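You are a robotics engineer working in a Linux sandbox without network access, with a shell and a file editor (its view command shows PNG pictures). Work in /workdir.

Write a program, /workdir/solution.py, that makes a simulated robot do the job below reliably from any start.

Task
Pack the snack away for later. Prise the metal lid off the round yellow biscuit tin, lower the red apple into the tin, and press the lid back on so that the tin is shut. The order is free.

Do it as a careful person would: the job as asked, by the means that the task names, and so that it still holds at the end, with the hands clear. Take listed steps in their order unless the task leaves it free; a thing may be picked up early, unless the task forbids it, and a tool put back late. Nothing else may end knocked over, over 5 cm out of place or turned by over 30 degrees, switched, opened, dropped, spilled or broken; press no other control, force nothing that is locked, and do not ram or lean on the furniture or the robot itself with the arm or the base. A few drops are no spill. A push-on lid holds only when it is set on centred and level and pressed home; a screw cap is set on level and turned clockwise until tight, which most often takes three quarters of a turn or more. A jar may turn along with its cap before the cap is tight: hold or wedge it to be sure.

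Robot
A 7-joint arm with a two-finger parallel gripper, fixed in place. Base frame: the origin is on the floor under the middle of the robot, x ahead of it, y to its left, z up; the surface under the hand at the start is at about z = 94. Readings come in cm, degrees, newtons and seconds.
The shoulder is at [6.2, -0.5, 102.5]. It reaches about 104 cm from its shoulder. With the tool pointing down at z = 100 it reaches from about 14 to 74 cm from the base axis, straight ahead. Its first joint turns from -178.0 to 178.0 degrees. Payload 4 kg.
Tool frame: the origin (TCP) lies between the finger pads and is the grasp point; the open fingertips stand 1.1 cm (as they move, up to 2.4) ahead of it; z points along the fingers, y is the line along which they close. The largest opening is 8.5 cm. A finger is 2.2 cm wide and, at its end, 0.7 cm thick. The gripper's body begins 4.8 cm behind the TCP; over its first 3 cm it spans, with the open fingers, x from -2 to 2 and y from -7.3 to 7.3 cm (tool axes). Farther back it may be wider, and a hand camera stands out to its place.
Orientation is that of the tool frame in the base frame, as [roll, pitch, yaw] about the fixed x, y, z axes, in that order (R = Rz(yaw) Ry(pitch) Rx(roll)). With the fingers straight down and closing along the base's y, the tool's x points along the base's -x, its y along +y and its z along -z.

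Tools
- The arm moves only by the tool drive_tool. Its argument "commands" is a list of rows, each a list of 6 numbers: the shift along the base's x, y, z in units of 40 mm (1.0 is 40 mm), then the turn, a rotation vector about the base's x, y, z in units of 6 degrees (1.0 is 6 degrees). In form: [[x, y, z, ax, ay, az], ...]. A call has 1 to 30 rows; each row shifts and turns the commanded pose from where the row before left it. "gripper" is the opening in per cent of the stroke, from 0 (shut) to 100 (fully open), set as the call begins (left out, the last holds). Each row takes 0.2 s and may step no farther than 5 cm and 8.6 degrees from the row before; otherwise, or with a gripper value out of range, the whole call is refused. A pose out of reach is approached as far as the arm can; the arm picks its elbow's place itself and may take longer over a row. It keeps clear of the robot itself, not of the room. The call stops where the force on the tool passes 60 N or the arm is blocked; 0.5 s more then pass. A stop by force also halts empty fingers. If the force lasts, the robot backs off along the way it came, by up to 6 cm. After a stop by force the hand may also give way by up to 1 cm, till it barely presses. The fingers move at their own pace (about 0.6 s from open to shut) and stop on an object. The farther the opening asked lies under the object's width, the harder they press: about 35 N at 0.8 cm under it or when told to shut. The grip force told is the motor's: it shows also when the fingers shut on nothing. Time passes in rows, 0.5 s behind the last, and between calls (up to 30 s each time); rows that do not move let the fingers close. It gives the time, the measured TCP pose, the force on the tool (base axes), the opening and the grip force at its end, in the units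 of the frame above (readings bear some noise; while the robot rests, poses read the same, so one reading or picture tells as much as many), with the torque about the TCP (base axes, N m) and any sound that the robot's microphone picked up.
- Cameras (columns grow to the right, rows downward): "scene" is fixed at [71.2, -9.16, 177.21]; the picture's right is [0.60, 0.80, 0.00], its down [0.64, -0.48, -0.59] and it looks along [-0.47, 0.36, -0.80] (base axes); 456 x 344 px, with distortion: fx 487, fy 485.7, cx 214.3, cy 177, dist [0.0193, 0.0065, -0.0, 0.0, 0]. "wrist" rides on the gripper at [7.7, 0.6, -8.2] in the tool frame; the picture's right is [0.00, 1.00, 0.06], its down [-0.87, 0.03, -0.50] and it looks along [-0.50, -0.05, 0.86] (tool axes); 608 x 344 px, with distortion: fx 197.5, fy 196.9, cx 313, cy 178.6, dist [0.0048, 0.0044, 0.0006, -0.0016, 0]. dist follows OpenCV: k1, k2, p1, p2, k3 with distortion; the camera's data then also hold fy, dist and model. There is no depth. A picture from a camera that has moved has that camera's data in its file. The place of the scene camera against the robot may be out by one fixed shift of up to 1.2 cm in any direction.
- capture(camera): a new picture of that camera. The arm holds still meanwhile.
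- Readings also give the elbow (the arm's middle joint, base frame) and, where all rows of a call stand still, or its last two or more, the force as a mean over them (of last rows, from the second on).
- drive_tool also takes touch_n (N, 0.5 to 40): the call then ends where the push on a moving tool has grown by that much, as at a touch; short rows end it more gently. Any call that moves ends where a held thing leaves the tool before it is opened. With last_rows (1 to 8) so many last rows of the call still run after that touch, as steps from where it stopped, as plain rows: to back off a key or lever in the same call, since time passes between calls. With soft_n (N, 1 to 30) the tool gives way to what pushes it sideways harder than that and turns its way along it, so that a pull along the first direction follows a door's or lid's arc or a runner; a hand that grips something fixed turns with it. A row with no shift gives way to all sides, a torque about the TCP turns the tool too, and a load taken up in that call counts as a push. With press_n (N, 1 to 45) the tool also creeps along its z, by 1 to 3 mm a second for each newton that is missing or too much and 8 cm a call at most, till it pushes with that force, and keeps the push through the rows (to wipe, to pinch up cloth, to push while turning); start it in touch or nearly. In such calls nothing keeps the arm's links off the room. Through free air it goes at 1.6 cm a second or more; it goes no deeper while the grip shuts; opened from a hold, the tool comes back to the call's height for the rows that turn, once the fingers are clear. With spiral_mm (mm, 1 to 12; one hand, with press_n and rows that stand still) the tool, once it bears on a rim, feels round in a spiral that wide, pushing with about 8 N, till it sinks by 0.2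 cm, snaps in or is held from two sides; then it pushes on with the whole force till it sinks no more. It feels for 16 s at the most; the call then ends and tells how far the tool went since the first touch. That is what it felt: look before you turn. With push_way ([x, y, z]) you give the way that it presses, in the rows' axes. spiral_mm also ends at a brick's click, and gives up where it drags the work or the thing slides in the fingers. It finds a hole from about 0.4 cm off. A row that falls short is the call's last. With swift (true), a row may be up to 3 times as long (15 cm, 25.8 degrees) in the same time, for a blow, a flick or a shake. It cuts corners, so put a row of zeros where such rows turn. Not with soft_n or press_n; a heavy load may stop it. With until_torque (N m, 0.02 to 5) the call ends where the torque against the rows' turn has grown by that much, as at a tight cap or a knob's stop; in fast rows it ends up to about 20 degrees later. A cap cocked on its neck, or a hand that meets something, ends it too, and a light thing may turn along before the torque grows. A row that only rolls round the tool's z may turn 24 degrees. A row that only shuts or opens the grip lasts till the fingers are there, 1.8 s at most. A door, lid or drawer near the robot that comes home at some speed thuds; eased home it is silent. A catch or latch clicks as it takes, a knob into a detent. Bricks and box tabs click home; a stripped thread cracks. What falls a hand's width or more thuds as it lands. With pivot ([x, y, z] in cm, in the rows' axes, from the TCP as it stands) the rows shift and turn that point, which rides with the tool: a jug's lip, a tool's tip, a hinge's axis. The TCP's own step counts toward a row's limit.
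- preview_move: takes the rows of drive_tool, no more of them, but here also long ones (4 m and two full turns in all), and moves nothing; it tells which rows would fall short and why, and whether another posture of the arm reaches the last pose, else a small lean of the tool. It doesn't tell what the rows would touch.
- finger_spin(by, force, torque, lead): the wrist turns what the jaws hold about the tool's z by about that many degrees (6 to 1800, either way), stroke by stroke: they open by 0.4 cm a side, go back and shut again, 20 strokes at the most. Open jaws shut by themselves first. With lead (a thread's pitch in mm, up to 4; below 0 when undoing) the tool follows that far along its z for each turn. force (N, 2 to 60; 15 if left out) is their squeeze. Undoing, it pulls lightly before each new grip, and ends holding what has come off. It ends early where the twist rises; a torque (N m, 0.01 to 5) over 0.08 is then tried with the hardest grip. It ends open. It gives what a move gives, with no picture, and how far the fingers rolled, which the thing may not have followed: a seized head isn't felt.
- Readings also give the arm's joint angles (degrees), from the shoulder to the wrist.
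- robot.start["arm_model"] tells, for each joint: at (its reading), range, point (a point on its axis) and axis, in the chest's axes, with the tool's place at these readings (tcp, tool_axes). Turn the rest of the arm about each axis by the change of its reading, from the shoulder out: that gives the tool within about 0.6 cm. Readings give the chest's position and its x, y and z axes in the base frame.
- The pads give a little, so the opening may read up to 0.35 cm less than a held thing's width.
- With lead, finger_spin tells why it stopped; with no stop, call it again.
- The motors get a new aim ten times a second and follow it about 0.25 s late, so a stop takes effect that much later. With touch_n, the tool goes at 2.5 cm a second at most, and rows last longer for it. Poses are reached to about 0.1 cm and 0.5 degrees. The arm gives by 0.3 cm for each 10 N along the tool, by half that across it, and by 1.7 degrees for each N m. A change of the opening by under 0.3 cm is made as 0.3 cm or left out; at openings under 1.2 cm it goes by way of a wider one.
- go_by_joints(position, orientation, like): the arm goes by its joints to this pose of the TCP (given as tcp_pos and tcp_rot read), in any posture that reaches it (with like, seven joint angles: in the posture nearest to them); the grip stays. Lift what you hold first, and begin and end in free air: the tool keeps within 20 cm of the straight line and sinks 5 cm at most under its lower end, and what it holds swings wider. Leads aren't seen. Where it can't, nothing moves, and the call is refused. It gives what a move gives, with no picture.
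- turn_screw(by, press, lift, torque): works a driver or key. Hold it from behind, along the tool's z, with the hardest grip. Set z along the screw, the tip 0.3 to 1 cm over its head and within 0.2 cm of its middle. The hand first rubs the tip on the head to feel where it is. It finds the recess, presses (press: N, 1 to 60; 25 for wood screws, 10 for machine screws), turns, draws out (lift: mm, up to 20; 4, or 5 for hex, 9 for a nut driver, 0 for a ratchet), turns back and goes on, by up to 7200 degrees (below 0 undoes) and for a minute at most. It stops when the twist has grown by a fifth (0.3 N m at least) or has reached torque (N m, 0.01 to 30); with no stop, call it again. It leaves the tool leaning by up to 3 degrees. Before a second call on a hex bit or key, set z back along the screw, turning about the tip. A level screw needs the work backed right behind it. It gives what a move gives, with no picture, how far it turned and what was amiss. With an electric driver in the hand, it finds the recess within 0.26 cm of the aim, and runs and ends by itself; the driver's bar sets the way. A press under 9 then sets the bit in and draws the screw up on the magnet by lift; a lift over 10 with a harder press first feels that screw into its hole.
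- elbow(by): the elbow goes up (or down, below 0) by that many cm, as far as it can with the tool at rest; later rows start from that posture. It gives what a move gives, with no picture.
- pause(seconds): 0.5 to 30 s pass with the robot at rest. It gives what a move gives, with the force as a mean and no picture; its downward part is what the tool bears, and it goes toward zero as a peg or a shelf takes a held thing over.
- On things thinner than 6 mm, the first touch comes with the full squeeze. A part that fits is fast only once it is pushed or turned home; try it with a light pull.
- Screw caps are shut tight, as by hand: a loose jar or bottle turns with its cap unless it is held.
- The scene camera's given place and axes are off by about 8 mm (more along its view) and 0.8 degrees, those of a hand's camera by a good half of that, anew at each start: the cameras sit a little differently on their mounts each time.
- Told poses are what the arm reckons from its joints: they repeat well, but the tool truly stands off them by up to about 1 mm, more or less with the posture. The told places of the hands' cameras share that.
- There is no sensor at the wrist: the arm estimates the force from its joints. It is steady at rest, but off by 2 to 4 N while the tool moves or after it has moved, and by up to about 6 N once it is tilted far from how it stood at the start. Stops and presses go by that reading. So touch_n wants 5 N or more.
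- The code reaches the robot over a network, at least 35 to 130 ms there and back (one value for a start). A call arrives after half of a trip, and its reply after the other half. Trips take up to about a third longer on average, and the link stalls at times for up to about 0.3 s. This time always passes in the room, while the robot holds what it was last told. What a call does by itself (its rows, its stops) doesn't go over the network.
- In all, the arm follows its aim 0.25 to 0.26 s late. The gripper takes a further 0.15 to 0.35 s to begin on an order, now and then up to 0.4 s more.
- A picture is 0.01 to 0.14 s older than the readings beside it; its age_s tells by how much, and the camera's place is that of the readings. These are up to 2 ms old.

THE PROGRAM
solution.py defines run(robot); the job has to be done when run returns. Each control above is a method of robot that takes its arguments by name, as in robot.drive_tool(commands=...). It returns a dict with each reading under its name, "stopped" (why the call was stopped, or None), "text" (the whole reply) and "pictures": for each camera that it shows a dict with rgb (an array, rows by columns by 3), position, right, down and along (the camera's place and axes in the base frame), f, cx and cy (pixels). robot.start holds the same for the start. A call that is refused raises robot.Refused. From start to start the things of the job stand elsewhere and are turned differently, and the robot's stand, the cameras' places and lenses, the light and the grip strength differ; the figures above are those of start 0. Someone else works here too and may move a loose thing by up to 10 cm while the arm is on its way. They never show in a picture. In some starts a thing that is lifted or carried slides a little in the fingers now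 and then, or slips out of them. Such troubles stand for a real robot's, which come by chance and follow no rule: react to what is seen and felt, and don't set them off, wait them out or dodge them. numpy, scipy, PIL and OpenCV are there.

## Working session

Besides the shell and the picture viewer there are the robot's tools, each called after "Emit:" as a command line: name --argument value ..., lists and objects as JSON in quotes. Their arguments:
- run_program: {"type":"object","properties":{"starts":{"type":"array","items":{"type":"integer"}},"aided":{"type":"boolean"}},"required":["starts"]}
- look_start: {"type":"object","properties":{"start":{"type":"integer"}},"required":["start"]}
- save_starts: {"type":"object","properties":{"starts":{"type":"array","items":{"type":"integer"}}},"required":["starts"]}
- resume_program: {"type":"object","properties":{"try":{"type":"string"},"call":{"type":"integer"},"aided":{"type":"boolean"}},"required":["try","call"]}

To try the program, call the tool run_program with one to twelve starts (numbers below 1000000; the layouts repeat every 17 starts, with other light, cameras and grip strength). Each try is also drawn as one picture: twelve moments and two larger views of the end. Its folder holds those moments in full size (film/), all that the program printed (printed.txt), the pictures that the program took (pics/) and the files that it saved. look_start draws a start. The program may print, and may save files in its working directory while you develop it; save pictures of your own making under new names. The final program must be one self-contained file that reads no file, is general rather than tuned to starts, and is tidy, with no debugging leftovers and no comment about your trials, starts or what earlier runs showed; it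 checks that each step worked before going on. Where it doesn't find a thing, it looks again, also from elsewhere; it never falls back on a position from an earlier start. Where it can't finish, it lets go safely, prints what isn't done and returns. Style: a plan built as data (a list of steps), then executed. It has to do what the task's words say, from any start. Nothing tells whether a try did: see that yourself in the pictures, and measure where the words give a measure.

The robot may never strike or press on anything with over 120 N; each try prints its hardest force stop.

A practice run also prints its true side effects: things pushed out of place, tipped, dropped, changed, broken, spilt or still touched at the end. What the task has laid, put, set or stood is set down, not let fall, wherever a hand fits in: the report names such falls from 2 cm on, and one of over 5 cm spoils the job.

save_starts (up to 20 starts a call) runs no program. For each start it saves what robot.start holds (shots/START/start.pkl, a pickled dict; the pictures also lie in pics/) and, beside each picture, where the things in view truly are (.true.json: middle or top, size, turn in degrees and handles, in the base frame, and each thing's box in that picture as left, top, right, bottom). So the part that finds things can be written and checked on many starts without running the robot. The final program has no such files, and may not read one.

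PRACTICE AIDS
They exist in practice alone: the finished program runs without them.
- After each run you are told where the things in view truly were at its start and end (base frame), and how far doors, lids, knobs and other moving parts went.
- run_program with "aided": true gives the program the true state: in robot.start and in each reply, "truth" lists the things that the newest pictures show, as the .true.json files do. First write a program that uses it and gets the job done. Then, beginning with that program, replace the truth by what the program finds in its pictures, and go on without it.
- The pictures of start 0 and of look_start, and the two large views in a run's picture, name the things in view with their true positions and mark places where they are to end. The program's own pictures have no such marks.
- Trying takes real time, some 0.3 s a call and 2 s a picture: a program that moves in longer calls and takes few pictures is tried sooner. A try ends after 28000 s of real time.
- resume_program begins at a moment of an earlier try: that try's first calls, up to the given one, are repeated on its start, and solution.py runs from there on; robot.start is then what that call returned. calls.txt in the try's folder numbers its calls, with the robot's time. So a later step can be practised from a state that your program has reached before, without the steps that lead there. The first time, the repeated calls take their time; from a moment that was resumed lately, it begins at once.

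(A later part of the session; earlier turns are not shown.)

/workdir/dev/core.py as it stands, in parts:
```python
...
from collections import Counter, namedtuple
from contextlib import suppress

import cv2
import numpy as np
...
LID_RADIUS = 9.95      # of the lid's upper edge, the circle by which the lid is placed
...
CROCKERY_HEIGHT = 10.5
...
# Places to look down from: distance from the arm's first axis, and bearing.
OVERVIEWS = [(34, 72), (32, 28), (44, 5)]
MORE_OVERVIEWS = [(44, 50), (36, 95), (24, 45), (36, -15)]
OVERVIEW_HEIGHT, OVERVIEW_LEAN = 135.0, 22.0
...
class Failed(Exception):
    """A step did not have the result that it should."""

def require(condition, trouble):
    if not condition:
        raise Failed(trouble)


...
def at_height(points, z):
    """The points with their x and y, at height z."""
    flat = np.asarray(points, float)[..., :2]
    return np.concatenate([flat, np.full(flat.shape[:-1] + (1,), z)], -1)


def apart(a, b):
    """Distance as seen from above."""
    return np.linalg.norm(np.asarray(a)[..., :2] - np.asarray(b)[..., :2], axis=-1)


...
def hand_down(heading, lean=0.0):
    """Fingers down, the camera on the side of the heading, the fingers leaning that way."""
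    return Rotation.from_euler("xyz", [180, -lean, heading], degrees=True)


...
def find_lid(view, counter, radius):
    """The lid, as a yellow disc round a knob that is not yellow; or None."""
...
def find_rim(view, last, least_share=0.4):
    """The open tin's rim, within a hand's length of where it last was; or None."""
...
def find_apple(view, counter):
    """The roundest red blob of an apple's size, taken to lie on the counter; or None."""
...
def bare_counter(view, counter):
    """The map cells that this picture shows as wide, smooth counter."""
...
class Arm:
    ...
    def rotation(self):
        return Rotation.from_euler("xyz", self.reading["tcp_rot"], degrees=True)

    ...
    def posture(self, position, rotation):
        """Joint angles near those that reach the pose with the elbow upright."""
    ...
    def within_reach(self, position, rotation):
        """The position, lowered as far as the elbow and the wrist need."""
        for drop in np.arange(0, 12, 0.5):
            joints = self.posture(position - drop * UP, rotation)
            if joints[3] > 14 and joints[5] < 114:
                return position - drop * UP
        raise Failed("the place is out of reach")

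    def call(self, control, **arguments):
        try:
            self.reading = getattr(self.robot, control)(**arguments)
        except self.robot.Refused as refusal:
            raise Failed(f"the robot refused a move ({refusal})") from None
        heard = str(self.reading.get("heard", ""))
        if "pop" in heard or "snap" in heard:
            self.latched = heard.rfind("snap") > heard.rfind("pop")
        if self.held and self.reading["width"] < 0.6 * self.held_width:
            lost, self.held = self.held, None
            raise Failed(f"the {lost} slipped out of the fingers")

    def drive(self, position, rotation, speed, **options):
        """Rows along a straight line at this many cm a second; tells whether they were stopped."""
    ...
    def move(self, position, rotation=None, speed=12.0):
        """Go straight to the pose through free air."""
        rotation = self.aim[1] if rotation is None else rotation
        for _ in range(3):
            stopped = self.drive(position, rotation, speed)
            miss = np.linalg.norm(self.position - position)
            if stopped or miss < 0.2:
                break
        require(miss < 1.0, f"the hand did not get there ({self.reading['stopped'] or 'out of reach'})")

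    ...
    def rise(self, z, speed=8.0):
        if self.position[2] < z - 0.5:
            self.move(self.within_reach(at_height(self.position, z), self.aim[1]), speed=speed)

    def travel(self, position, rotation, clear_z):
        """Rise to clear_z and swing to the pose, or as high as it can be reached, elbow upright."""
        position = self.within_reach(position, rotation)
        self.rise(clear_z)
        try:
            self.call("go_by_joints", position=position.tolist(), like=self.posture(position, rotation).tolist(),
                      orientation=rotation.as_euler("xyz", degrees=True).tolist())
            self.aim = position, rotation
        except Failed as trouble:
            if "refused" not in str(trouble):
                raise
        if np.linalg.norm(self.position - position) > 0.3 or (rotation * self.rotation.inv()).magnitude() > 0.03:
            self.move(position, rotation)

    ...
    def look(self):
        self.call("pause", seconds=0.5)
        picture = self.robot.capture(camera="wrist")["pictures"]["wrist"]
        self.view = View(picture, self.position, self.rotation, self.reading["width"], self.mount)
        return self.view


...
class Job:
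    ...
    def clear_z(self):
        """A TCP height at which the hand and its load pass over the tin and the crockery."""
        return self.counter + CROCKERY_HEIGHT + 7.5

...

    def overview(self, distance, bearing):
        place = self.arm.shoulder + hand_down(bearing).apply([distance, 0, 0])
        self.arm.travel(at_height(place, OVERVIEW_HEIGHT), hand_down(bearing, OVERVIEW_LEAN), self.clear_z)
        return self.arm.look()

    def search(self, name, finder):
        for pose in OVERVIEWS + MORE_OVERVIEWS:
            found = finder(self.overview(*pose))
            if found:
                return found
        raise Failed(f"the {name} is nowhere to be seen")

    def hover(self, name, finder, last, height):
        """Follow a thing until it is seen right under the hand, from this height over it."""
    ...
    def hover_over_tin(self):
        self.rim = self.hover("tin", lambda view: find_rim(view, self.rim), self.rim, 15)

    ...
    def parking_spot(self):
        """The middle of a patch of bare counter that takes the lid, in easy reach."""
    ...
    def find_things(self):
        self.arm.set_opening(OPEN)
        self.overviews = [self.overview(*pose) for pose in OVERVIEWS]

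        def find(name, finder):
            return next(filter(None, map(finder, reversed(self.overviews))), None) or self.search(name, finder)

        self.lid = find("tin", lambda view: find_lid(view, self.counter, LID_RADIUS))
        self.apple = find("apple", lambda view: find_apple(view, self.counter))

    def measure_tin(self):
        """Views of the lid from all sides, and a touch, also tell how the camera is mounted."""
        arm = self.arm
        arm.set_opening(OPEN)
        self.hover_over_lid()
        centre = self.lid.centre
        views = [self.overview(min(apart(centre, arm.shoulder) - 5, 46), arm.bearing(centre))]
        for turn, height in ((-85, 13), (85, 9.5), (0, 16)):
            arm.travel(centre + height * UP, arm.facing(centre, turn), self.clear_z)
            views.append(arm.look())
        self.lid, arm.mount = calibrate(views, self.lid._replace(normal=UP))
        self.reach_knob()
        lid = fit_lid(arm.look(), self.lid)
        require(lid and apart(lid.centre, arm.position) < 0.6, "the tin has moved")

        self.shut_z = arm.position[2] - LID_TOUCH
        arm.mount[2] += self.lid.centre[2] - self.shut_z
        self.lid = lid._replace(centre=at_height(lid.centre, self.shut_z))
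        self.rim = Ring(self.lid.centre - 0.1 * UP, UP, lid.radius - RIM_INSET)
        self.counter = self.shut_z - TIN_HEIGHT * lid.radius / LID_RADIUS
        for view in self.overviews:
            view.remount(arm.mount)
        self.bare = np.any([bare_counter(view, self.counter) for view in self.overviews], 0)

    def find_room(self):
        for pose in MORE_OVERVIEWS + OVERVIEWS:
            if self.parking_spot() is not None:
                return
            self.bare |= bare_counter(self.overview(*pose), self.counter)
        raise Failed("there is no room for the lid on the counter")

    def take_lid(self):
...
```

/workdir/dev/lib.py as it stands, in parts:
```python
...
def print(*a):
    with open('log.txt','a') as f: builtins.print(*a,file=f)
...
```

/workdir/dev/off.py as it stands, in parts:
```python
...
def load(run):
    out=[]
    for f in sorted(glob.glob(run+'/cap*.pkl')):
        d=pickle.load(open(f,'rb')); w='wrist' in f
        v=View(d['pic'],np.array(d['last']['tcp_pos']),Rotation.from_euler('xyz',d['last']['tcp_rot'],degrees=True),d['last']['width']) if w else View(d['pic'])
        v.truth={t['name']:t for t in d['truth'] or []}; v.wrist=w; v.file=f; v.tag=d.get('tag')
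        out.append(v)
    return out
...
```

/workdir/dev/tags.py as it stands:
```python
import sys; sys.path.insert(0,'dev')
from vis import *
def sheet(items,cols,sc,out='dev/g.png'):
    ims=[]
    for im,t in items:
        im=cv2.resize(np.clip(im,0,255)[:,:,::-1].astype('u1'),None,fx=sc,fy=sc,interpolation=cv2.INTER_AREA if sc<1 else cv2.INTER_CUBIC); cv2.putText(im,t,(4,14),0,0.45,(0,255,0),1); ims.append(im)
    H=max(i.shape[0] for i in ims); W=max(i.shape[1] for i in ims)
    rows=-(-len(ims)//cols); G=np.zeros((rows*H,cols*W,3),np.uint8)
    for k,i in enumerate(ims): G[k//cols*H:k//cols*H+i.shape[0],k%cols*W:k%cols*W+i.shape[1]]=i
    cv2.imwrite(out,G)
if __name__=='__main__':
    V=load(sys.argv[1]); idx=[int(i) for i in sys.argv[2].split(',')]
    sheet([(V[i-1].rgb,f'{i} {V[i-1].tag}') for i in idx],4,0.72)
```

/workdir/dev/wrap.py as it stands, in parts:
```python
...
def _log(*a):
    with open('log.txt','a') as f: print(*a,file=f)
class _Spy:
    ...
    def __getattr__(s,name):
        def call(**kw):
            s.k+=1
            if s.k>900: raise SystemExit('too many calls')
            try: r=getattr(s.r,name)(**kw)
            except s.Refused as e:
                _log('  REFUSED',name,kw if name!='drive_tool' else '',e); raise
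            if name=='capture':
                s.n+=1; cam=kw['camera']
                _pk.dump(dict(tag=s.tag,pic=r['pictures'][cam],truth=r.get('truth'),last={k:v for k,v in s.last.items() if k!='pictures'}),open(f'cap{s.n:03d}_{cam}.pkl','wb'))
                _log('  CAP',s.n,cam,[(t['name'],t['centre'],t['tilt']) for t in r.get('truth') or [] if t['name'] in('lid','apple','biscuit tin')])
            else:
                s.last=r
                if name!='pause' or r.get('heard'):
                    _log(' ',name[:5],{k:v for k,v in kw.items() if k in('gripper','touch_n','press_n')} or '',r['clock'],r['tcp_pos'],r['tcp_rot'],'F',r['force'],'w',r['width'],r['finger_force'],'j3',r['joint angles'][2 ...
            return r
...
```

Emit:
run_program --starts '[5]' --aided true

```text
start 5: the program ran to its end; ended at 285 s after 221 calls; force stops 0; side effects: none; picture: runs/011_start5/film.png
truly, at the start (base frame, cm): biscuit tin middle [49.6, 15.4, 99.0], turned -52.0 degrees; apple middle [26.6, 38.8, 98.0], turned 114.0 degrees; lid middle [49.6, 15.4, 103.5], turned -52.0 degrees; teaspoon middle [36.2, 47.1, 95.5], turned 12.0 degrees; sugar bowl lid middle [28.9, 55.9, 102.3], turned -4.0 degrees; sugar bowl middle [28.9, 55.9, 98.0], turned -4.0 degrees
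truly, at the end (base frame, cm): biscuit tin middle [49.6, 15.4, 99.0], turned -52.0 degrees; apple middle [26.6, 38.8, 98.0], turned 114.0 degrees; lid middle [49.6, 15.4, 103.5], turned -52.0 degrees
truly, parts that move: near cable flap turns from 0 (shut) to 100 (open) degrees: -0 at the start, -0 to -0 on the way, -0 at the end; far cable flap turns from 0 (shut) to 100 (open) degrees: -0 at the start, -0 to -0 on the way, -0 at the end
[[  0 999 999   2 999   0   4  -3   1   0   0  -1]
 [  0   0   0   0   0   0   0   0   0   0   0   0]
 [  0   0   0   0   0   0   0   0   0   0   0   0]
 [ -1 999 999   0 999   1   5   0  -1   0  -3  -1]
 [  0   0   0   0   0   0   0   0   0   0   0   0]
 [  0 999 999   4 999   0   4   0   1   1   0  -1]
 [ -2 999 999  -4 999   1   0  -3  -1   1  -3  -2]
 [  2 999 999   3 999   1   7   0   0   2   1   1]
 [ -5 999 999   2 999   1   4  -1   0   0   0  -2]
 [ -1 999 999  -4 999   1   3  -2  -1   0  -1  -3]
 [ -4 999 999   0 999   1   2  -3  -1   1   0  -2]
 [ -1 999 999   1 999   0   4  -4   0   2   0   0]]
```

View /workdir/runs/007_start5/film.png

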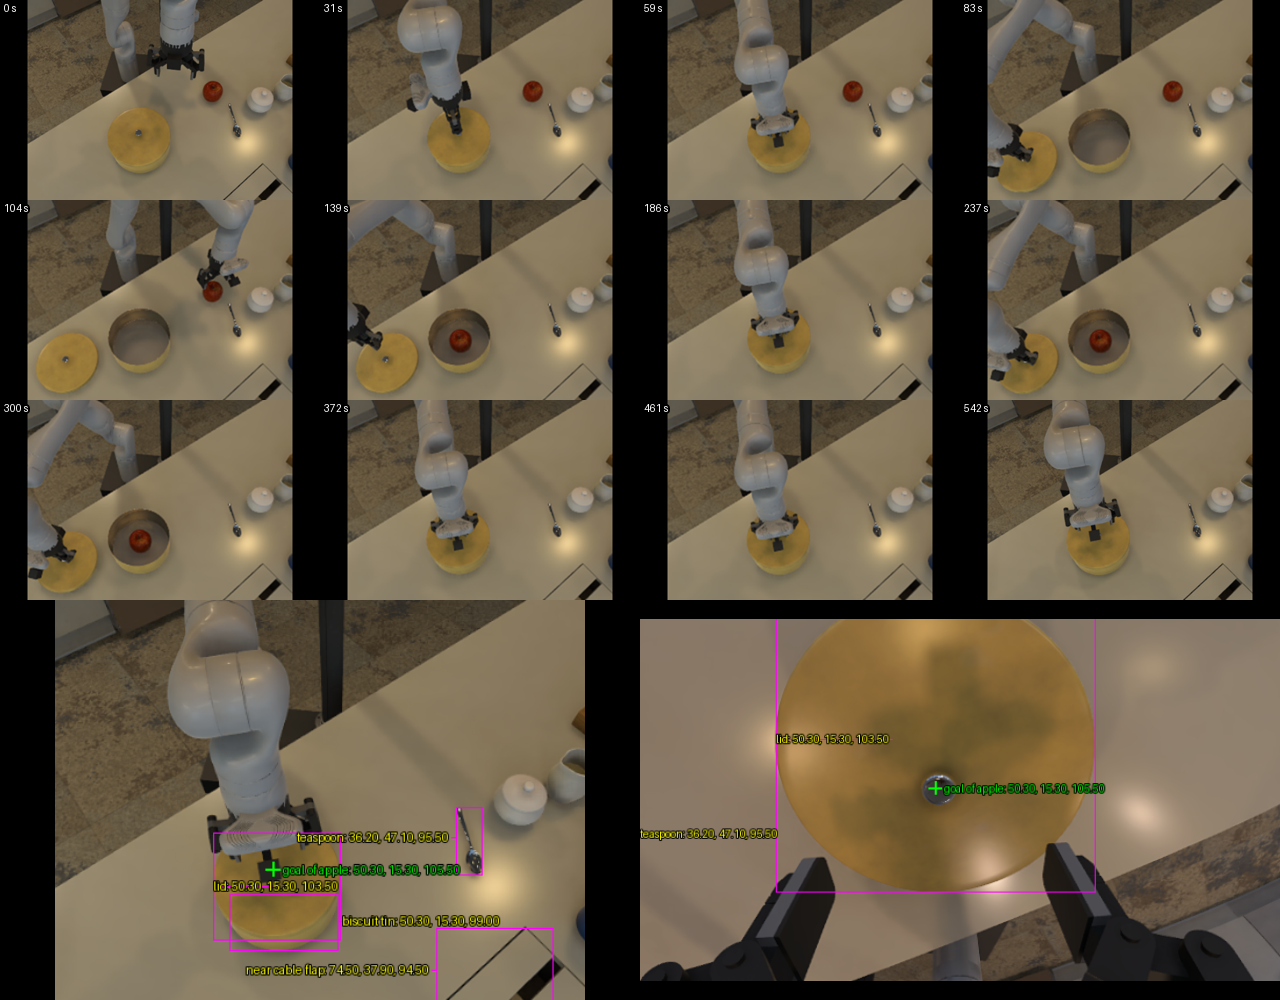

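```bash
cd /workdir && grep -n "SURVEY\|survey\|pol(" runs/006_start5/solution.py | head -20; grep -h REFUSED runs/007_start12/log.txt | cut -c1-200 | head -5; grep -c REFUSED runs/007_start5/log.txt
```

```text
9:def pol(r,a,z): return np.array([6+r*np.cos(np.radians(a)),r*np.sin(np.radians(a)),z])
136:    a.note(robot.go_by_joints(position=list(pol(30,25,135)),orientation=list(down(25,22).as_euler('xyz',degrees=True)),like=[25,-10,0,62,0,105,0]),'joints')
137:    V=[see('survey')]
139:        a.move(pol(r_,a_,135),down(a_,22),tag='survey',hold=1); V.append(see('survey'))
  REFUSED go_by_joints {'position': [16.516577808748213, 32.335921554035224, 135.0], 'like': [72.00000000000001, -3.3676720947522956, 0.0, 55.68584698206968, 0.0, 105.68182511268353, 0.0], 'orientatio
1
```

```bash
cd /workdir && grep -n "w 2\.0\|w 1\.\|w 2\.2" runs/007_start5/log.txt runs/007_start12/log.txt | cut -c1-150 | head -20; python3 - <<'E'
s=open('dev/core.py').read()
def rep(a,b):
    global s
    assert s.count(a)==1,(s.count(a),a)
    s=s.replace(a,b)
rep('''OVERVIEWS = [(34, 72), (32, 28), (44, 5)]
MORE_OVERVIEWS = [(44, 50), (36, 95), (24, 45), (36, -15)]''','''OVERVIEWS = [(32, 28), (45, 55), (44, 0)]
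MORE_OVERVIEWS = [(24, 45), (46, 75), (46, 28), (38, -20)]''')
rep('''def require(condition, trouble):''','''class Unreachable(Failed):
    """The arm can't get to a pose."""


def require(condition, trouble):''')
rep('''raise Failed("the place is out of reach")''','''raise Unreachable("the place is out of reach")''')
rep('''raise Failed(f"the robot refused a move ({refusal})") from None''','''raise Unreachable(f"the robot refused a move ({refusal})") from None''')
rep('''        for _ in range(3):
            stopped = self.drive(position, rotation, speed)
            miss = np.linalg.norm(self.position - position)
            if stopped or miss < 0.2:
                break
''','''        for _ in range(3):
            blocked = self.drive(position, rotation, speed) and "left the tool" not in self.reading["stopped"]
            miss = np.linalg.norm(self.position - position)
            if blocked or miss < 0.2:
                break
''')
rep('''    def travel(self, position, rotation, clear_z):
        """Rise to clear_z and swing to the pose, or as high as it can be reached, elbow upright."""
        position = self.within_reach(position, rotation)
        self.rise(clear_z)
        try:
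            self.call("go_by_joints", position=position.tolist(), like=self.posture(position, rotation).tolist(),
                      orientation=rotation.as_euler("xyz", degrees=True).tolist())
            self.aim = position, rotation
        except Failed as trouble:
            if "refused" not in str(trouble):
                raise
''','''    def swing(self, position, rotation):
        """Go to the pose by the joints, so that the elbow ends upright."""
        self.call("go_by_joints", position=position.tolist(), like=self.posture(position, rotation).tolist(),
                  orientation=rotation.as_euler("xyz", degrees=True).tolist())
        self.aim = position, rotation

    def travel(self, position, rotation, clear_z):
        """Rise to clear_z and go to the pose, or to as high under it as can be reached."""
        position = self.within_reach(position, rotation)
        self.rise(clear_z)
        with suppress(Unreachable):
            self.swing(position, rotation)
''')
rep('''    def overview(self, distance, bearing):
        place = self.arm.shoulder + hand_down(bearing).apply([distance, 0, 0])
        self.arm.travel(at_height(place, OVERVIEW_HEIGHT), hand_down(bearing, OVERVIEW_LEAN), self.clear_z)
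        return self.arm.look()

    def search(self, name, finder):
        for pose in OVERVIEWS + MORE_OVERVIEWS:
            found = finder(self.overview(*pose))
            if found:
                return found
        raise Failed(f"the {name} is nowhere to be seen")
''','''    def survey(self, places):
        """Pictures from high up, one by one, from those of the places that the arm can get to."""
        for distance, bearing in places:
            place = self.arm.shoulder + hand_down(bearing).apply([distance, 0, 0])
            self.arm.rise(self.clear_z)
            try:
                self.arm.swing(at_height(place, OVERVIEW_HEIGHT), hand_down(bearing, OVERVIEW_LEAN))
            except Unreachable:
                continue
            yield self.arm.look()

    def search(self, name, finder, views=()):
        """The thing in one of the views, or else in a new picture from elsewhere."""
        found = next(filter(None, map(finder, chain(views, self.survey(OVERVIEWS + MORE_OVERVIEWS)))), None)
        require(found, f"the {name} is nowhere to be seen")
        return found
''')
rep('''from contextlib import suppress
''','''from contextlib import suppress
from itertools import chain
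''')
rep('''        self.overviews = [self.overview(*pose) for pose in OVERVIEWS]

        def find(name, finder):
            return next(filter(None, map(finder, reversed(self.overviews))), None) or self.search(name, finder)

        self.lid = find("tin", lambda view: find_lid(view, self.counter, LID_RADIUS))
        self.apple = find("apple", lambda view: find_apple(view, self.counter))
''','''        self.overviews = list(self.survey(OVERVIEWS))
        self.lid = self.search("tin", lambda view: find_lid(view, self.counter, LID_RADIUS), self.overviews)
        self.apple = self.search("apple", lambda view: find_apple(view, self.counter), self.overviews)
''')
rep('''        views = [self.overview(min(apart(centre, arm.shoulder) - 5, 46), arm.bearing(centre))]''',
'''        views = list(self.survey([(min(apart(centre, arm.shoulder) - 5, 46), arm.bearing(centre))]))''')
rep('''        for pose in MORE_OVERVIEWS + OVERVIEWS:
            if self.parking_spot() is not None:
                return
            self.bare |= bare_counter(self.overview(*pose), self.counter)
        raise Failed("there is no room for the lid on the counter")
''','''        views = self.survey(MORE_OVERVIEWS + OVERVIEWS)
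        while self.parking_spot() is None:
            view = next(views, None)
            require(view, "there is no room for the lid on the counter")
            self.bare |= bare_counter(view, self.counter)
''')
rep("return self.counter + CROCKERY_HEIGHT + 7.5","return self.counter + CROCKERY_HEIGHT + 5.5")
rep('''        self.rim = self.hover("tin", lambda view: find_rim(view, self.rim), self.rim, 15)''',
'''        self.rim = self.hover("tin", lambda view: find_rim(view, self.rim), self.rim, 9 if self.arm.held else 15)''')
open('dev/core.py','w').write(s)
w=open('dev/wrap.py').read()
w=w.replace("                s.n+=1; cam=kw['camera']\n","                s.n+=1; cam=kw['camera']\n                if s.n==1: _log('KEYS',list(r))\n")
open('dev/wrap.py','w').write(w)
E
cat dev/core.py dev/wrap.py > solution.py
```

```text
runs/007_start5/log.txt:50:  go_by  75.2 [58.5, -7.5, 112.89] [179.9, -0.1, -8.2] F [0.1, 0.6, -1.2] w 2.03 38.6 j3 0.7   
runs/007_start5/log.txt:53:  drive  77.4 [58.41, -7.66, 112.39] [-175.6, 0.1, -8.1] F [-0.6, -0.8, -1.0] w 2.03 38.6 j3 -0.5   
runs/007_start5/log.txt:54:  drive {'touch_n': 6} 83.0 [58.37, -7.7, 100.57] [-175.6, 0.1, -8.1] F [-0.4, -1.0, -0.8] w 2.03 39.2 j3 -0.7   
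runs/007_start5/log.txt:55:  drive {'touch_n': 6} 86.5 [58.4, -7.69, 99.38] [-175.8, 0.1, -8.1] F [-0.7, 0.6, 1.9] w 2.03 38.8 j3 -0.7 stopped in row 
runs/007_start5/log.txt:56:  drive {'touch_n': 6} 88.1 [58.39, -7.7, 99.38] [-175.7, 0.0, -8.1] F [-0.8, 0.5, 2.0] w 2.03 38.8 j3 -0.7 stopped in row 
runs/007_start5/log.txt:178:  drive {'gripper': 0.0} 241.3 [58.61, -7.53, 99.1] [-179.9, -0.3, -8.5] F [-1.1, 0.2, 0.8] w 2.03 38.5 j3 0.0   
runs/007_start5/log.txt:180:  drive  243.9 [58.57, -7.5, 112.75] [-179.9, -0.3, -8.5] F [-0.7, -0.7, -2.0] w 2.03 39.5 j3 0.5   
runs/007_start5/log.txt:181:  go_by  245.4 [58.77, 4.82, 114.86] [179.8, 0.0, 19.2] F [0.2, -0.7, -0.6] w 2.03 38.6 j3 -1.4   
runs/007_start5/log.txt:184:  go_by  248.6 [49.74, 15.43, 112.85] [179.9, -0.1, 19.6] F [-1.0, -0.9, 0.0] w 2.03 38.3 j3 -1.7   
runs/007_start5/log.txt:185:  drive  249.4 [49.68, 15.43, 110.79] [179.9, -0.1, 19.6] F [-0.5, -1.0, -1.1] w 2.03 39.0 j3 -1.8   
runs/007_start5/log.txt:188:  drive  251.6 [49.71, 15.31, 110.32] [-177.5, -0.6, 19.2] F [-0.3, -0.5, 0.0] w 2.03 39.0 j3 -1.9   
runs/007_start5/log.txt:189:  drive {'touch_n': 6} 253.4 [49.73, 15.33, 107.63] [-177.2, -0.4, 19.2] F [-0.2, -0.6, -0.7] w 2.03 38.9 j3 -2.1   
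runs/007_start5/log.txt:190:  drive {'touch_n': 6} 256.4 [49.72, 15.33, 106.6] [-177.0, -0.5, 19.3] F [0.6, -0.5, 1.8] w 2.03 39.0 j3 -2.2 stopped in 
runs/007_start5/log.txt:191:  drive {'touch_n': 6} 258.7 [49.71, 15.3, 106.39] [-177.2, -0.7, 19.3] F [-0.2, -0.6, 2.8] w 2.03 39.1 j3 -2.2 stopped in
runs/007_start5/log.txt:192:  drive {'touch_n': 6} 260.1 [49.69, 15.28, 106.21] [-177.1, -0.7, 19.3] F [-0.2, -0.4, 0.2] w 2.03 38.7 j3 -2.2 stopped i
runs/007_start5/log.txt:258:  go_by  336.0 [58.84, 4.85, 114.86] [179.8, -0.1, 19.1] F [0.5, -1.3, -1.2] w 2.03 38.5 j3 -0.3   
runs/007_start5/log.txt:261:  go_by  339.3 [49.8, 15.38, 112.78] [179.9, 0.0, 19.5] F [1.3, -0.4, -1.0] w 2.03 38.5 j3 -0.4   
runs/007_start5/log.txt:262:  drive  340.1 [49.78, 15.36, 110.76] [179.9, 0.0, 19.5] F [-1.5, -0.9, -0.4] w 2.03 38.8 j3 -0.6   
runs/007_start5/log.txt:265:  drive  342.3 [49.8, 15.41, 110.35] [177.1, 0.1, 19.3] F [0.6, -1.2, 0.2] w 2.03 39.1 j3 -0.3   
runs/007_start5/log.txt:266:  drive {'touch_n': 6} 344.1 [49.81, 15.37, 107.61] [177.2, 0.1, 19.4] F [-1.8, -1.0, 0.5] w 2.03 38.9 j3 -0.5   
```

Emit:
run_program --starts '[1001,1002,1003,1004,1005,1006]' --aided true

```text
start 1001: the program ran to its end; ended at 264 s after 172 calls; force stops 0; side effects: none; picture: runs/012_start1001/film.png
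truly, at the start (base frame, cm): biscuit tin middle [51.0, 16.7, 98.1], turned -25.0 degrees; apple middle [11.6, 26.3, 97.2], turned -150.0 degrees; lid middle [51.0, 16.7, 102.7], turned -25.0 degrees; teaspoon middle [35.8, 40.6, 94.6], turned 14.0 degrees; sugar bowl lid middle [32.9, 56.2, 101.5], turned -86.0 degrees; sugar bowl middle [32.9, 56.2, 97.1], turned -86.0 degrees
truly, at the end (base frame, cm): biscuit tin middle [51.2, 16.5, 98.1], turned -25.0 degrees; lid middle [51.2, 16.5, 102.7], turned -25.0 degrees; teaspoon middle [35.8, 40.6, 94.6], turned 14.0 degrees; near cable flap middle [74.1, 40.4, 93.6], turned to -0.0 degrees (shut 0.0, open 100.0)
truly, parts that move: near cable flap turns from 0 (shut) to 100 (open) degrees: -0 at the start, -0 to -0 on the way, -0 at the end; far cable flap turns from 0 (shut) to 100 (open) degrees: -0 at the start, -0 to -0 on the way, -0 at the end
Could not press the lid home: the lid sits askew.
The apple is in the tin and the lid is pressed home.

start 1002: the program ran to its end; ended at 171 s after 112 calls; force stops 0; side effects: none; picture: runs/012_start1002/film.png
truly, at the start (base frame, cm): biscuit tin middle [45.0, 16.3, 98.5], turned -43.0 degrees; apple middle [42.1, 39.7, 97.5], turned 5.0 degrees; teaspoon middle [28.3, 42.3, 94.9], turned 86.0 degrees; milk jug middle [8.2, 59.7, 99.2], turned 129.0 degrees; sugar bowl lid middle [28.3, 59.7, 101.8], turned -3.0 degrees; sugar bowl middle [28.3, 59.7, 97.5], turned -3.0 degrees; lid middle [45.0, 16.3, 103.0], turned -43.0 degrees
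truly, at the end (base frame, cm): biscuit tin middle [45.1, 16.3, 98.5], turned -43.0 degrees; lid middle [45.1, 16.3, 103.1], turned -46.0 degrees; teaspoon middle [28.3, 42.3, 94.9], turned 86.0 degrees; near cable flap middle [69.5, 40.8, 94.0], turned to -0.0 degrees (shut 0.0, open 100.0)
truly, parts that move: near cable flap turns from 0 (shut) to 100 (open) degrees: -0 at the start, -0 to -0 on the way, -0 at the end; far cable flap turns from 0 (shut) to 100 (open) degrees: -0 at the start, -0 to -0 on the way, -0 at the end
The apple is in the tin and the lid is pressed home.

start 1003: the program ran to its end; ended at 171 s after 111 calls; force stops 0; side effects: none; picture: runs/012_start1003/film.png
truly, at the start (base frame, cm): biscuit tin middle [46.9, 24.5, 98.3], turned -28.0 degrees; apple middle [23.0, 25.0, 97.3], turned 33.0 degrees; lid middle [46.9, 24.5, 102.8], turned -28.0 degrees
truly, at the end (base frame, cm): biscuit tin middle [46.9, 24.6, 98.3], turned -28.0 degrees; lid middle [46.9, 24.6, 102.8], turned -26.0 degrees; teaspoon middle [36.1, 47.2, 94.8], turned 79.0 degrees; near cable flap middle [71.2, 46.6, 93.8], turned to -0.0 degrees (shut 0.0, open 100.0)
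truly, parts that move: near cable flap turns from 0 (shut) to 100 (open) degrees: -0 at the start, -0 to -0 on the way, -0 at the end
The apple is in the tin and the lid is pressed home.

start 1004: the program ran to its end; ended at 177 s after 114 calls; force stops 0; side effects: none; picture: runs/012_start1004/film.png
truly, at the start (base frame, cm): biscuit tin middle [51.8, 16.2, 98.9], turned -48.0 degrees; apple middle [13.6, 40.9, 98.0], turned 178.0 degrees; lid middle [51.8, 16.2, 103.5], turned -48.0 degrees; teaspoon middle [43.3, 45.4, 95.4], turned 47.0 degrees
truly, at the end (base frame, cm): biscuit tin middle [51.8, 16.2, 98.9], turned -48.0 degrees; lid middle [51.8, 16.2, 103.5], turned -48.0 degrees; teaspoon middle [43.3, 45.4, 95.4], turned 47.0 degrees; near cable flap middle [78.0, 38.7, 94.4], turned to -0.0 degrees (shut 0.0, open 100.0)
truly, parts that move: near cable flap turns from 0 (shut) to 100 (open) degrees: -0 at the start, -0 to -0 on the way, -0 at the end; far cable flap turns from 0 (shut) to 100 (open) degrees: -0 at the start, -0 to -0 on the way, -0 at the end
The apple is in the tin and the lid is pressed home.

start 1005: the program ran to its end; ended at 173 s after 112 calls; force stops 0; side effects: none; picture: runs/012_start1005/film.png
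truly, at the start (base frame, cm): biscuit tin middle [47.5, 10.2, 98.0], turned -57.0 degrees; apple middle [23.0, 19.8, 97.1], turned 32.0 degrees; lid middle [47.5, 10.2, 102.6], turned -57.0 degrees
truly, at the end (base frame, cm): biscuit tin middle [47.5, 10.3, 98.0], turned -57.0 degrees; lid middle [47.5, 10.3, 102.6], turned -56.0 degrees; teaspoon middle [44.0, 38.3, 94.5], turned 89.0 degrees; near cable flap middle [75.3, 30.2, 93.5], turned to -0.0 degrees (shut 0.0, open 100.0)
truly, parts that move: near cable flap turns from 0 (shut) to 100 (open) degrees: -0 at the start, -0 to -0 on the way, -0 at the end
The apple is in the tin and the lid is pressed home.

start 1006: the program ran to its end; ended at 177 s after 111 calls; force stops 0; side effects: none; picture: runs/012_start1006/film.png
truly, at the start (base frame, cm): biscuit tin middle [49.2, 13.7, 98.4], turned -61.0 degrees; apple middle [23.9, 38.5, 97.5], turned 36.0 degrees; lid middle [49.2, 13.7, 103.0], turned -61.0 degrees; teaspoon middle [40.5, 47.7, 94.9], turned 17.0 degrees; sugar bowl lid middle [31.1, 59.2, 101.8], turned -81.0 degrees; milk jug middle [17.7, 59.1, 99.2], turned -178.0 degrees; sugar bowl middle [31.1, 59.2, 97.4], turned -81.0 degrees
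truly, at the end (base frame, cm): biscuit tin middle [49.3, 13.6, 98.4], turned -61.0 degrees; lid middle [49.3, 13.6, 103.1], turned -62.0 degrees; near cable flap middle [74.7, 37.4, 93.9], turned to -0.0 degrees (shut 0.0, open 100.0); teaspoon middle [40.5, 47.7, 94.9], turned 17.0 degrees
truly, parts that move: near cable flap turns from 0 (shut) to 100 (open) degrees: -0 at the start, -0 to -0 on the way, -0 at the end; far cable flap turns from 0 (shut) to 100 (open) degrees: -0 at the start, -0 to -0 on the way, -0 at the end
The apple is in the tin and the lid is pressed home.
```

```bash
cd /workdir; grep KEYS runs/012_start1001/log.txt; awk '/STEP pick up the lid/{c++} c==1' runs/012_start1001/log.txt | cut -c1-200 | head -42; cat > dev/seat.sh <<'E'
for r in "$@"; do echo "== $r"; awk '/STEP set the lid on the tin/{p=1} /STEP see that the tin is shut|STEP grip/{p=0} p' $r/log.txt | grep -v "go_by\|STEP\|gripper" | sed -e 's/stopped in row [0-9]*: the force on the tool changed by as much a\?/T/; s/radius=.*//; s/j3 [-0-9.]*//; s/(.apple[^)]*), //' | cut -c1-150; done
E
```

```text
KEYS ['stopped', 'text', 'taken', 'truth', 'pictures']
STEP pick up the lid
  go_by  128.9 [15.5, 48.26, 111.44] [-180.0, -0.2, 78.9] F [-1.0, 0.2, -0.8] w 8.52 0.0 j3 -1.7   
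  CAP 18 wrist [('biscuit tin', [51.1, 16.7, 98.1], 0), ('apple', [50.8, 16.6, 97.6], 0), ('lid', [15.6, 48.4, 95.6], 0)]
   -> find_lid Ring(centre=([15.49, 48.37, 95.4 ]), normal=([0., 0., 1.]), radius=(9.943318990406532))
  drive {'gripper': 47.05882352941177} 131.8 [15.5, 48.26, 111.43] [180.0, -0.2, 78.8] F [-0.9, 0.1, -0.9] w 4.05 0.0 j3 -1.7   
  drive  133.1 [15.47, 48.33, 101.8] [180.0, 0.0, 78.8] F [-0.8, 0.7, -2.2] w 4.05 0.0 j3 -2.7   
  CAP 19 wrist [('biscuit tin', [51.1, 16.7, 98.1], 0), ('apple', [50.8, 16.6, 97.6], 0), ('lid', [15.6, 48.4, 95.6], 0)]
  drive  135.1 [15.5, 48.35, 100.7] [180.0, 0.1, 78.8] F [-0.5, 1.3, -1.9] w 4.05 0.1 j3 -2.8   
  drive {'touch_n': 6} 136.4 [15.48, 48.39, 99.08] [180.0, 0.0, 78.8] F [-0.7, 1.8, -0.9] w 4.05 0.0 j3 -2.9   
  drive {'touch_n': 6} 139.6 [15.54, 48.34, 97.95] [180.0, 0.0, 78.8] F [-0.6, -0.1, 0.8] w 4.05 0.1 j3 -3.0 stopped in row 13: the force on the tool changed by as much   
  drive {'touch_n': 6} 141.2 [15.54, 48.33, 97.95] [180.0, 0.0, 78.8] F [-0.1, -0.1, 0.7] w 4.05 0.0 j3 -3.1 stopped in row 5: the force on the tool changed by as much a  
   -> land 0.0015473034005708541
  drive  141.9 [15.48, 48.41, 98.27] [180.0, 0.0, 78.8] F [-0.4, -0.3, -0.7] w 4.05 0.1 j3 -3.1   
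  drive {'gripper': 0.0} 143.4 [15.52, 48.32, 98.23] [180.0, 0.0, 78.8] F [0.1, -0.6, -0.5] w 2.01 39.3 j3 -3.1   
STEP set the lid on the tin
  drive  145.6 [15.49, 48.3, 109.83] [180.0, 0.1, 78.8] F [-1.6, -0.9, -1.2] w 2.01 39.5 j3 -3.8   
  go_by  148.4 [51.27, 30.67, 114.0] [179.9, 0.2, 20.4] F [-0.3, 3.2, -2.4] w 2.01 39.4 j3 0.4   
  CAP 20 wrist [('biscuit tin', [51.1, 16.7, 98.1], 0), ('apple', [50.8, 16.6, 97.6], 0), ('lid', [51.3, 30.5, 110.9], 10)]
   -> find_rim Ring(centre=([ 51.13,  16.6 , 102.38]), normal=([0., 0., 1.]), radius=(9.743318990406532))
  go_by  151.6 [51.08, 16.69, 109.87] [-180.0, 0.0, 20.4] F [-1.1, 1.2, -2.1] w 1.96 40.3 j3 0.8   
  drive  152.3 [51.09, 16.73, 109.88] [-180.0, 0.0, 20.4] F [-0.9, 1.0, -2.1] w 1.96 39.9 j3 0.8   
  CAP 21 wrist [('biscuit tin', [51.1, 16.7, 98.1], 0), ('apple', [50.8, 16.6, 97.6], 0), ('lid', [51.2, 16.4, 106.8], 14)]
   -> held_lid Ring(centre=([ 51.16,  16.38, 106.59]), normal=([-0.08,  0.24,  0.97]), radius=(9.943318990406532))
  drive  154.8 [51.25, 16.28, 109.43] [-165.7, -0.9, 20.4] F [-0.4, 0.9, -2.1] w 1.96 40.3 j3 -1.3   
  drive {'touch_n': 6} 156.8 [51.27, 16.28, 107.44] [-165.2, -0.7, 20.4] F [-0.6, 0.6, -2.0] w 1.96 39.4 j3 -1.4 stopped in row 6: the force on the tool changed by as much a  
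  drive {'touch_n': 6} 158.3 [51.17, 16.28, 106.95] [-166.2, -0.4, 19.9] F [-1.7, 1.1, -2.1] w 1.96 39.8 j3 -1.2   
  drive {'touch_n': 6} 161.1 [51.21, 16.28, 106.14] [-165.6, -1.0, 20.0] F [-1.2, 1.6, -0.3] w 1.96 39.6 j3 -1.4 stopped in row 11: the force on the tool changed by as much   
  drive {'touch_n': 6} 162.8 [51.22, 16.26, 106.14] [-165.5, -0.7, 20.0] F [-0.6, -0.2, -0.5] w 1.96 40.3 j3 -1.4 stopped in row 6: the force on the tool changed by as much a  
   -> land 0.39725924535596846
STEP press the lid home
  drive {'gripper': 47.05882352941177} 164.2 [51.23, 16.26, 106.05] [-166.0, -0.8, 20.0] F [-0.4, -0.3, -2.0] w 4.08 0.1 j3 -1.4   
  drive {'touch_n': 6} 166.4 [51.23, 16.25, 105.6] [-166.1, -0.4, 20.4] F [-1.5, -0.6, -0.2] w 4.08 0.5 j3 -1.4 stopped in row 9: the force on the tool changed by as much a HEARD snap 
  drive {'touch_n': 6} 167.9 [51.23, 16.24, 105.59] [-166.1, -0.5, 20.4] F [-1.3, 0.0, 2.6] w 4.05 0.0 j3 -1.5 stopped in row 5: the force on the tool changed by as much a  
   -> land 0.5100000000000051
FAILED the lid sits askew
  drive  169.7 [51.25, 16.26, 109.88] [-165.4, -0.8, 20.4] F [-1.5, 0.3, -1.9] w 4.08 0.0 j3 -1.6   
STEP grip the lid by its knob
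  go_by  171.3 [51.09, 16.72, 118.47] [-179.8, 0.1, 20.4] F [-0.7, 0.6, -1.3] w 4.05 0.1 j3 0.4   
  CAP 22 wrist [('biscuit tin', [51.1, 16.6, 98.1], 0), ('apple', [50.8, 16.6, 97.6], 0), ('lid', [51.1, 16.6, 102.7], 0)]
   -> find_lid Ring(centre=([ 51.04,  16.57, 102.43]), normal=([0., 0., 1.]), radius=(9.943318990406532))
  drive  174.1 [51.09, 16.54, 108.86] [-179.8, 0.1, 20.3] F [-0.5, 0.4, 0.5] w 4.05 0.0 j3 -0.1   
  CAP 23 wrist [('biscuit tin', [51.1, 16.6, 98.1], 0), ('apple', [50.8, 16.6, 97.6], 0), ('lid', [51.1, 16.6, 102.7], 0)]
```

```bash
cd /workdir && cat > dev/held.py <<'E'
import sys,glob,pickle,numpy as np
for run in sys.argv[1:]:
    o=[]
    for f in sorted(glob.glob(run+'/cap*.pkl')):
        d=pickle.load(open(f,'rb')); L=d['last']
        T={t['name']:t for t in d['truth'] or []}
        if 1<L['width']<3 and 'lid' in T:
            t=T['lid']; o.append('%d:t%.0f w%.2f dz%.1f tilt%d'%(int(f.split('cap')[1][:3]),L['clock'],L['width'],L['tcp_pos'][2]-t['centre'][2],t['tilt']))
    print(run[5:],' | '.join(o))
E
python3 dev/held.py runs/012_* runs/007_start5 runs/007_start12 runs/006_*; python3 dev/tags.py runs/012_start1001 19,20,21,13 2>&1 | tail -1
```

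```text
012_start1001 12:t68 w2.01 dz2.6 tilt0 | 13:t73 w2.01 dz2.6 tilt0 | 20:t149 w2.01 dz3.1 tilt10 | 21:t153 w1.96 dz3.1 tilt14 | 24:t189 w2.01 dz2.6 tilt0 | 25:t193 w2.01 dz2.7 tilt0 | 29:t238 w2.01 dz2.8 tilt3 | 30:t242 w2.01 dz2.8 tilt3
012_start1002 12:t67 w2.05 dz2.7 tilt0 | 13:t70 w2.05 dz2.7 tilt0 | 20:t146 w2.12 dz2.7 tilt0 | 21:t150 w2.12 dz2.6 tilt0
012_start1003 12:t68 w2.04 dz2.6 tilt0 | 13:t72 w2.04 dz2.8 tilt4 | 20:t145 w2.04 dz3.2 tilt1 | 21:t149 w2.04 dz3.3 tilt1
012_start1004 12:t68 w2.04 dz2.7 tilt0 | 13:t72 w2.04 dz2.7 tilt0 | 21:t151 w2.11 dz2.6 tilt0 | 22:t155 w2.11 dz2.6 tilt0
012_start1005 12:t70 w2.11 dz2.6 tilt0 | 13:t73 w2.11 dz2.5 tilt0 | 20:t148 w2.11 dz2.5 tilt0 | 21:t152 w2.04 dz2.7 tilt3
012_start1006 12:t69 w2.08 dz2.7 tilt0 | 13:t72 w2.08 dz2.7 tilt0 | 20:t151 w2.08 dz2.6 tilt0 | 21:t155 w2.08 dz2.6 tilt0
007_start5 12:t73 w2.13 dz2.7 tilt0 | 13:t76 w2.03 dz3.0 tilt4 | 20:t156 w2.13 dz2.7 tilt0 | 21:t160 w2.13 dz2.7 tilt0 | 24:t200 w2.13 dz2.8 tilt0 | 25:t203 w2.13 dz2.7 tilt0 | 29:t246 w2.03 dz2.8 tilt2 | 30:t250 w2.03 dz2.9 tilt2 | 33:t290 w2.13 dz2.6 tilt0 | 34:t294 w2.13 dz2.6 tilt0 | 38:t337 w2.03 dz2.8 tilt3 | 39:t341 w2.03 dz2.8 tilt3 | 42:t379 w2.03 dz2.7 tilt0 | 43:t382 w1.99 dz2.9 tilt7 | 47:t427 w2.13 dz2.6 tilt0 | 48:t431 w2.13 dz2.6 tilt0 | 51:t470 w2.13 dz2.7 tilt0 | 52:t473 w2.13 dz2.7 tilt0 | 56:t519 w2.03 dz2.7 tilt0 | 57:t523 w2.03 dz2.7 tilt0
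007_start12 12:t70 w2.12 dz2.7 tilt0 | 13:t76 w2.12 dz2.8 tilt0 | 20:t157 w2.12 dz2.7 tilt0 | 21:t161 w2.12 dz2.8 tilt0 | 24:t199 w2.12 dz2.7 tilt0 | 25:t204 w2.12 dz2.7 tilt0 | 29:t253 w2.12 dz2.7 tilt0 | 30:t257 w2.12 dz2.8 tilt0 | 33:t295 w2.12 dz2.7 tilt0 | 34:t300 w2.12 dz2.7 tilt0 | 38:t347 w2.12 dz2.8 tilt0 | 39:t351 w2.12 dz2.8 tilt0 | 42:t389 w2.12 dz2.7 tilt0 | 43:t394 w2.12 dz2.7 tilt0 | 47:t442 w2.12 dz2.7 tilt0 | 48:t446 w2.12 dz2.7 tilt0 | 51:t485 w2.12 dz2.8 tilt0 | 52:t490 w2.12 dz2.7 tilt0 | 56:t538 w2.12 dz2.7 tilt0 | 57:t541 w2.12 dz2.7 tilt0
006_start10 7:t36 w2.12 dz3.0 tilt0 | 8:t40 w2.12 dz2.9 tilt0 | 9:t40 w2.12 dz2.9 tilt0 | 10:t42 w2.12 dz2.9 tilt0 | 11:t48 w2.12 dz3.0 tilt0 | 27:t91 w2.12 dz3.0 tilt0 | 28:t93 w2.12 dz2.9 tilt0 | 29:t95 w2.12 dz3.1 tilt0 | 30:t97 w2.12 dz3.1 tilt0 | 31:t97 w2.12 dz3.1 tilt0 | 32:t105 w2.12 dz2.5 tilt0
006_start11 7:t38 w2.08 dz2.8 tilt0 | 8:t41 w2.08 dz2.8 tilt0 | 9:t41 w2.08 dz2.8 tilt0 | 10:t43 w2.08 dz2.9 tilt1 | 11:t94 w2.08 dz2.7 tilt13
006_start12 7:t37 w2.12 dz2.9 tilt0 | 8:t40 w2.12 dz2.9 tilt0 | 9:t40 w2.12 dz2.9 tilt0 | 10:t44 w2.12 dz2.8 tilt0 | 11:t94 w2.12 dz2.8 tilt16
006_start14 7:t34 w2.03 dz2.9 tilt0 | 8:t38 w2.03 dz2.9 tilt0 | 9:t38 w2.03 dz2.9 tilt0 | 10:t41 w2.03 dz3.0 tilt1 | 11:t47 w2.03 dz2.9 tilt0 | 27:t93 w2.09 dz2.9 tilt0 | 28:t96 w2.09 dz2.9 tilt0 | 29:t97 w2.09 dz2.9 tilt1 | 30:t99 w2.09 dz2.9 tilt0 | 31:t99 w2.09 dz2.9 tilt0 | 32:t108 w2.09 dz2.8 tilt0
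006_start15 7:t37 w2.01 dz2.9 tilt0 | 8:t41 w2.01 dz2.9 tilt0 | 9:t41 w2.01 dz2.9 tilt0 | 10:t44 w2.01 dz2.9 tilt0 | 11:t107 w2.01 dz2.7 tilt17
006_start16 7:t35 w2.07 dz2.8 tilt0 | 8:t38 w2.07 dz2.9 tilt0 | 9:t38 w2.07 dz2.9 tilt0 | 10:t41 w2.07 dz2.8 tilt0 | 11:t46 w2.04 dz2.9 tilt0 | 27:t88 w2.04 dz3.0 tilt0 | 28:t91 w2.04 dz3.2 tilt1 | 29:t93 w2.04 dz3.2 tilt1 | 30:t95 w2.04 dz3.3 tilt1 | 31:t95 w2.04 dz3.3 tilt1 | 32:t103 w2.04 dz3.2 tilt0
006_start5 7:t36 w2.13 dz2.9 tilt0 | 8:t39 w2.13 dz2.8 tilt0 | 9:t39 w2.13 dz2.8 tilt0 | 10:t42 w2.13 dz2.8 tilt1 | 11:t93 w2.13 dz2.7 tilt15
006_start8 7:t36 w2.11 dz2.8 tilt0 | 8:t39 w2.11 dz2.9 tilt0 | 9:t39 w2.11 dz2.9 tilt0 | 10:t42 w2.11 dz2.9 tilt0 | 11:t48 w2.11 dz2.8 tilt0 | 27:t90 w2.11 dz2.9 tilt0 | 28:t92 w2.11 dz3.0 tilt0 | 29:t94 w2.11 dz2.9 tilt0 | 30:t96 w2.11 dz2.9 tilt1 | 31:t96 w2.11 dz2.9 tilt1 | 32:t104 w2.11 dz2.7 tilt0
006_start9 7:t37 w2.08 dz2.9 tilt0 | 8:t40 w2.08 dz2.9 tilt0 | 9:t40 w2.08 dz2.9 tilt0 | 10:t44 w2.08 dz2.9 tilt0 | 11:t117 w2.04 dz3.0 tilt17
```

View /workdir/dev/g.png

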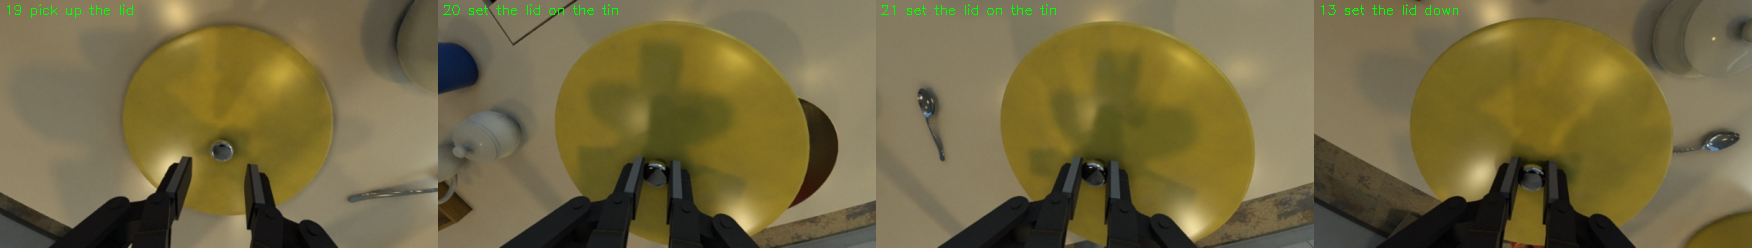

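```bash
cd /workdir && cat > dev/crop.py <<'E'
import sys,pickle,glob,cv2,numpy as np
ims=[]
for a in sys.argv[1:]:
    run,n=a.split(':')
    d=pickle.load(open(glob.glob(f'runs/{run}/cap{int(n):03d}*.pkl')[0],'rb'))
    im=np.asarray(d['pic']['rgb'])[150:270,250:380,::-1].astype('f4')
    im=(255*(im/255)**0.6).astype('u1')
    ims.append(cv2.resize(im,None,fx=3.2,fy=3.2,interpolation=cv2.INTER_CUBIC))
while len(ims)%3: ims.append(ims[0]*0)
cv2.imwrite('dev/c.png',np.vstack([np.hstack(ims[i:i+3]) for i in range(0,len(ims),3)]))
E
python3 dev/crop.py 012_start1001:11 012_start1001:12 012_start1001:20 012_start1001:21 012_start1003:12 012_start1003:21
```

```text
(no output)
```

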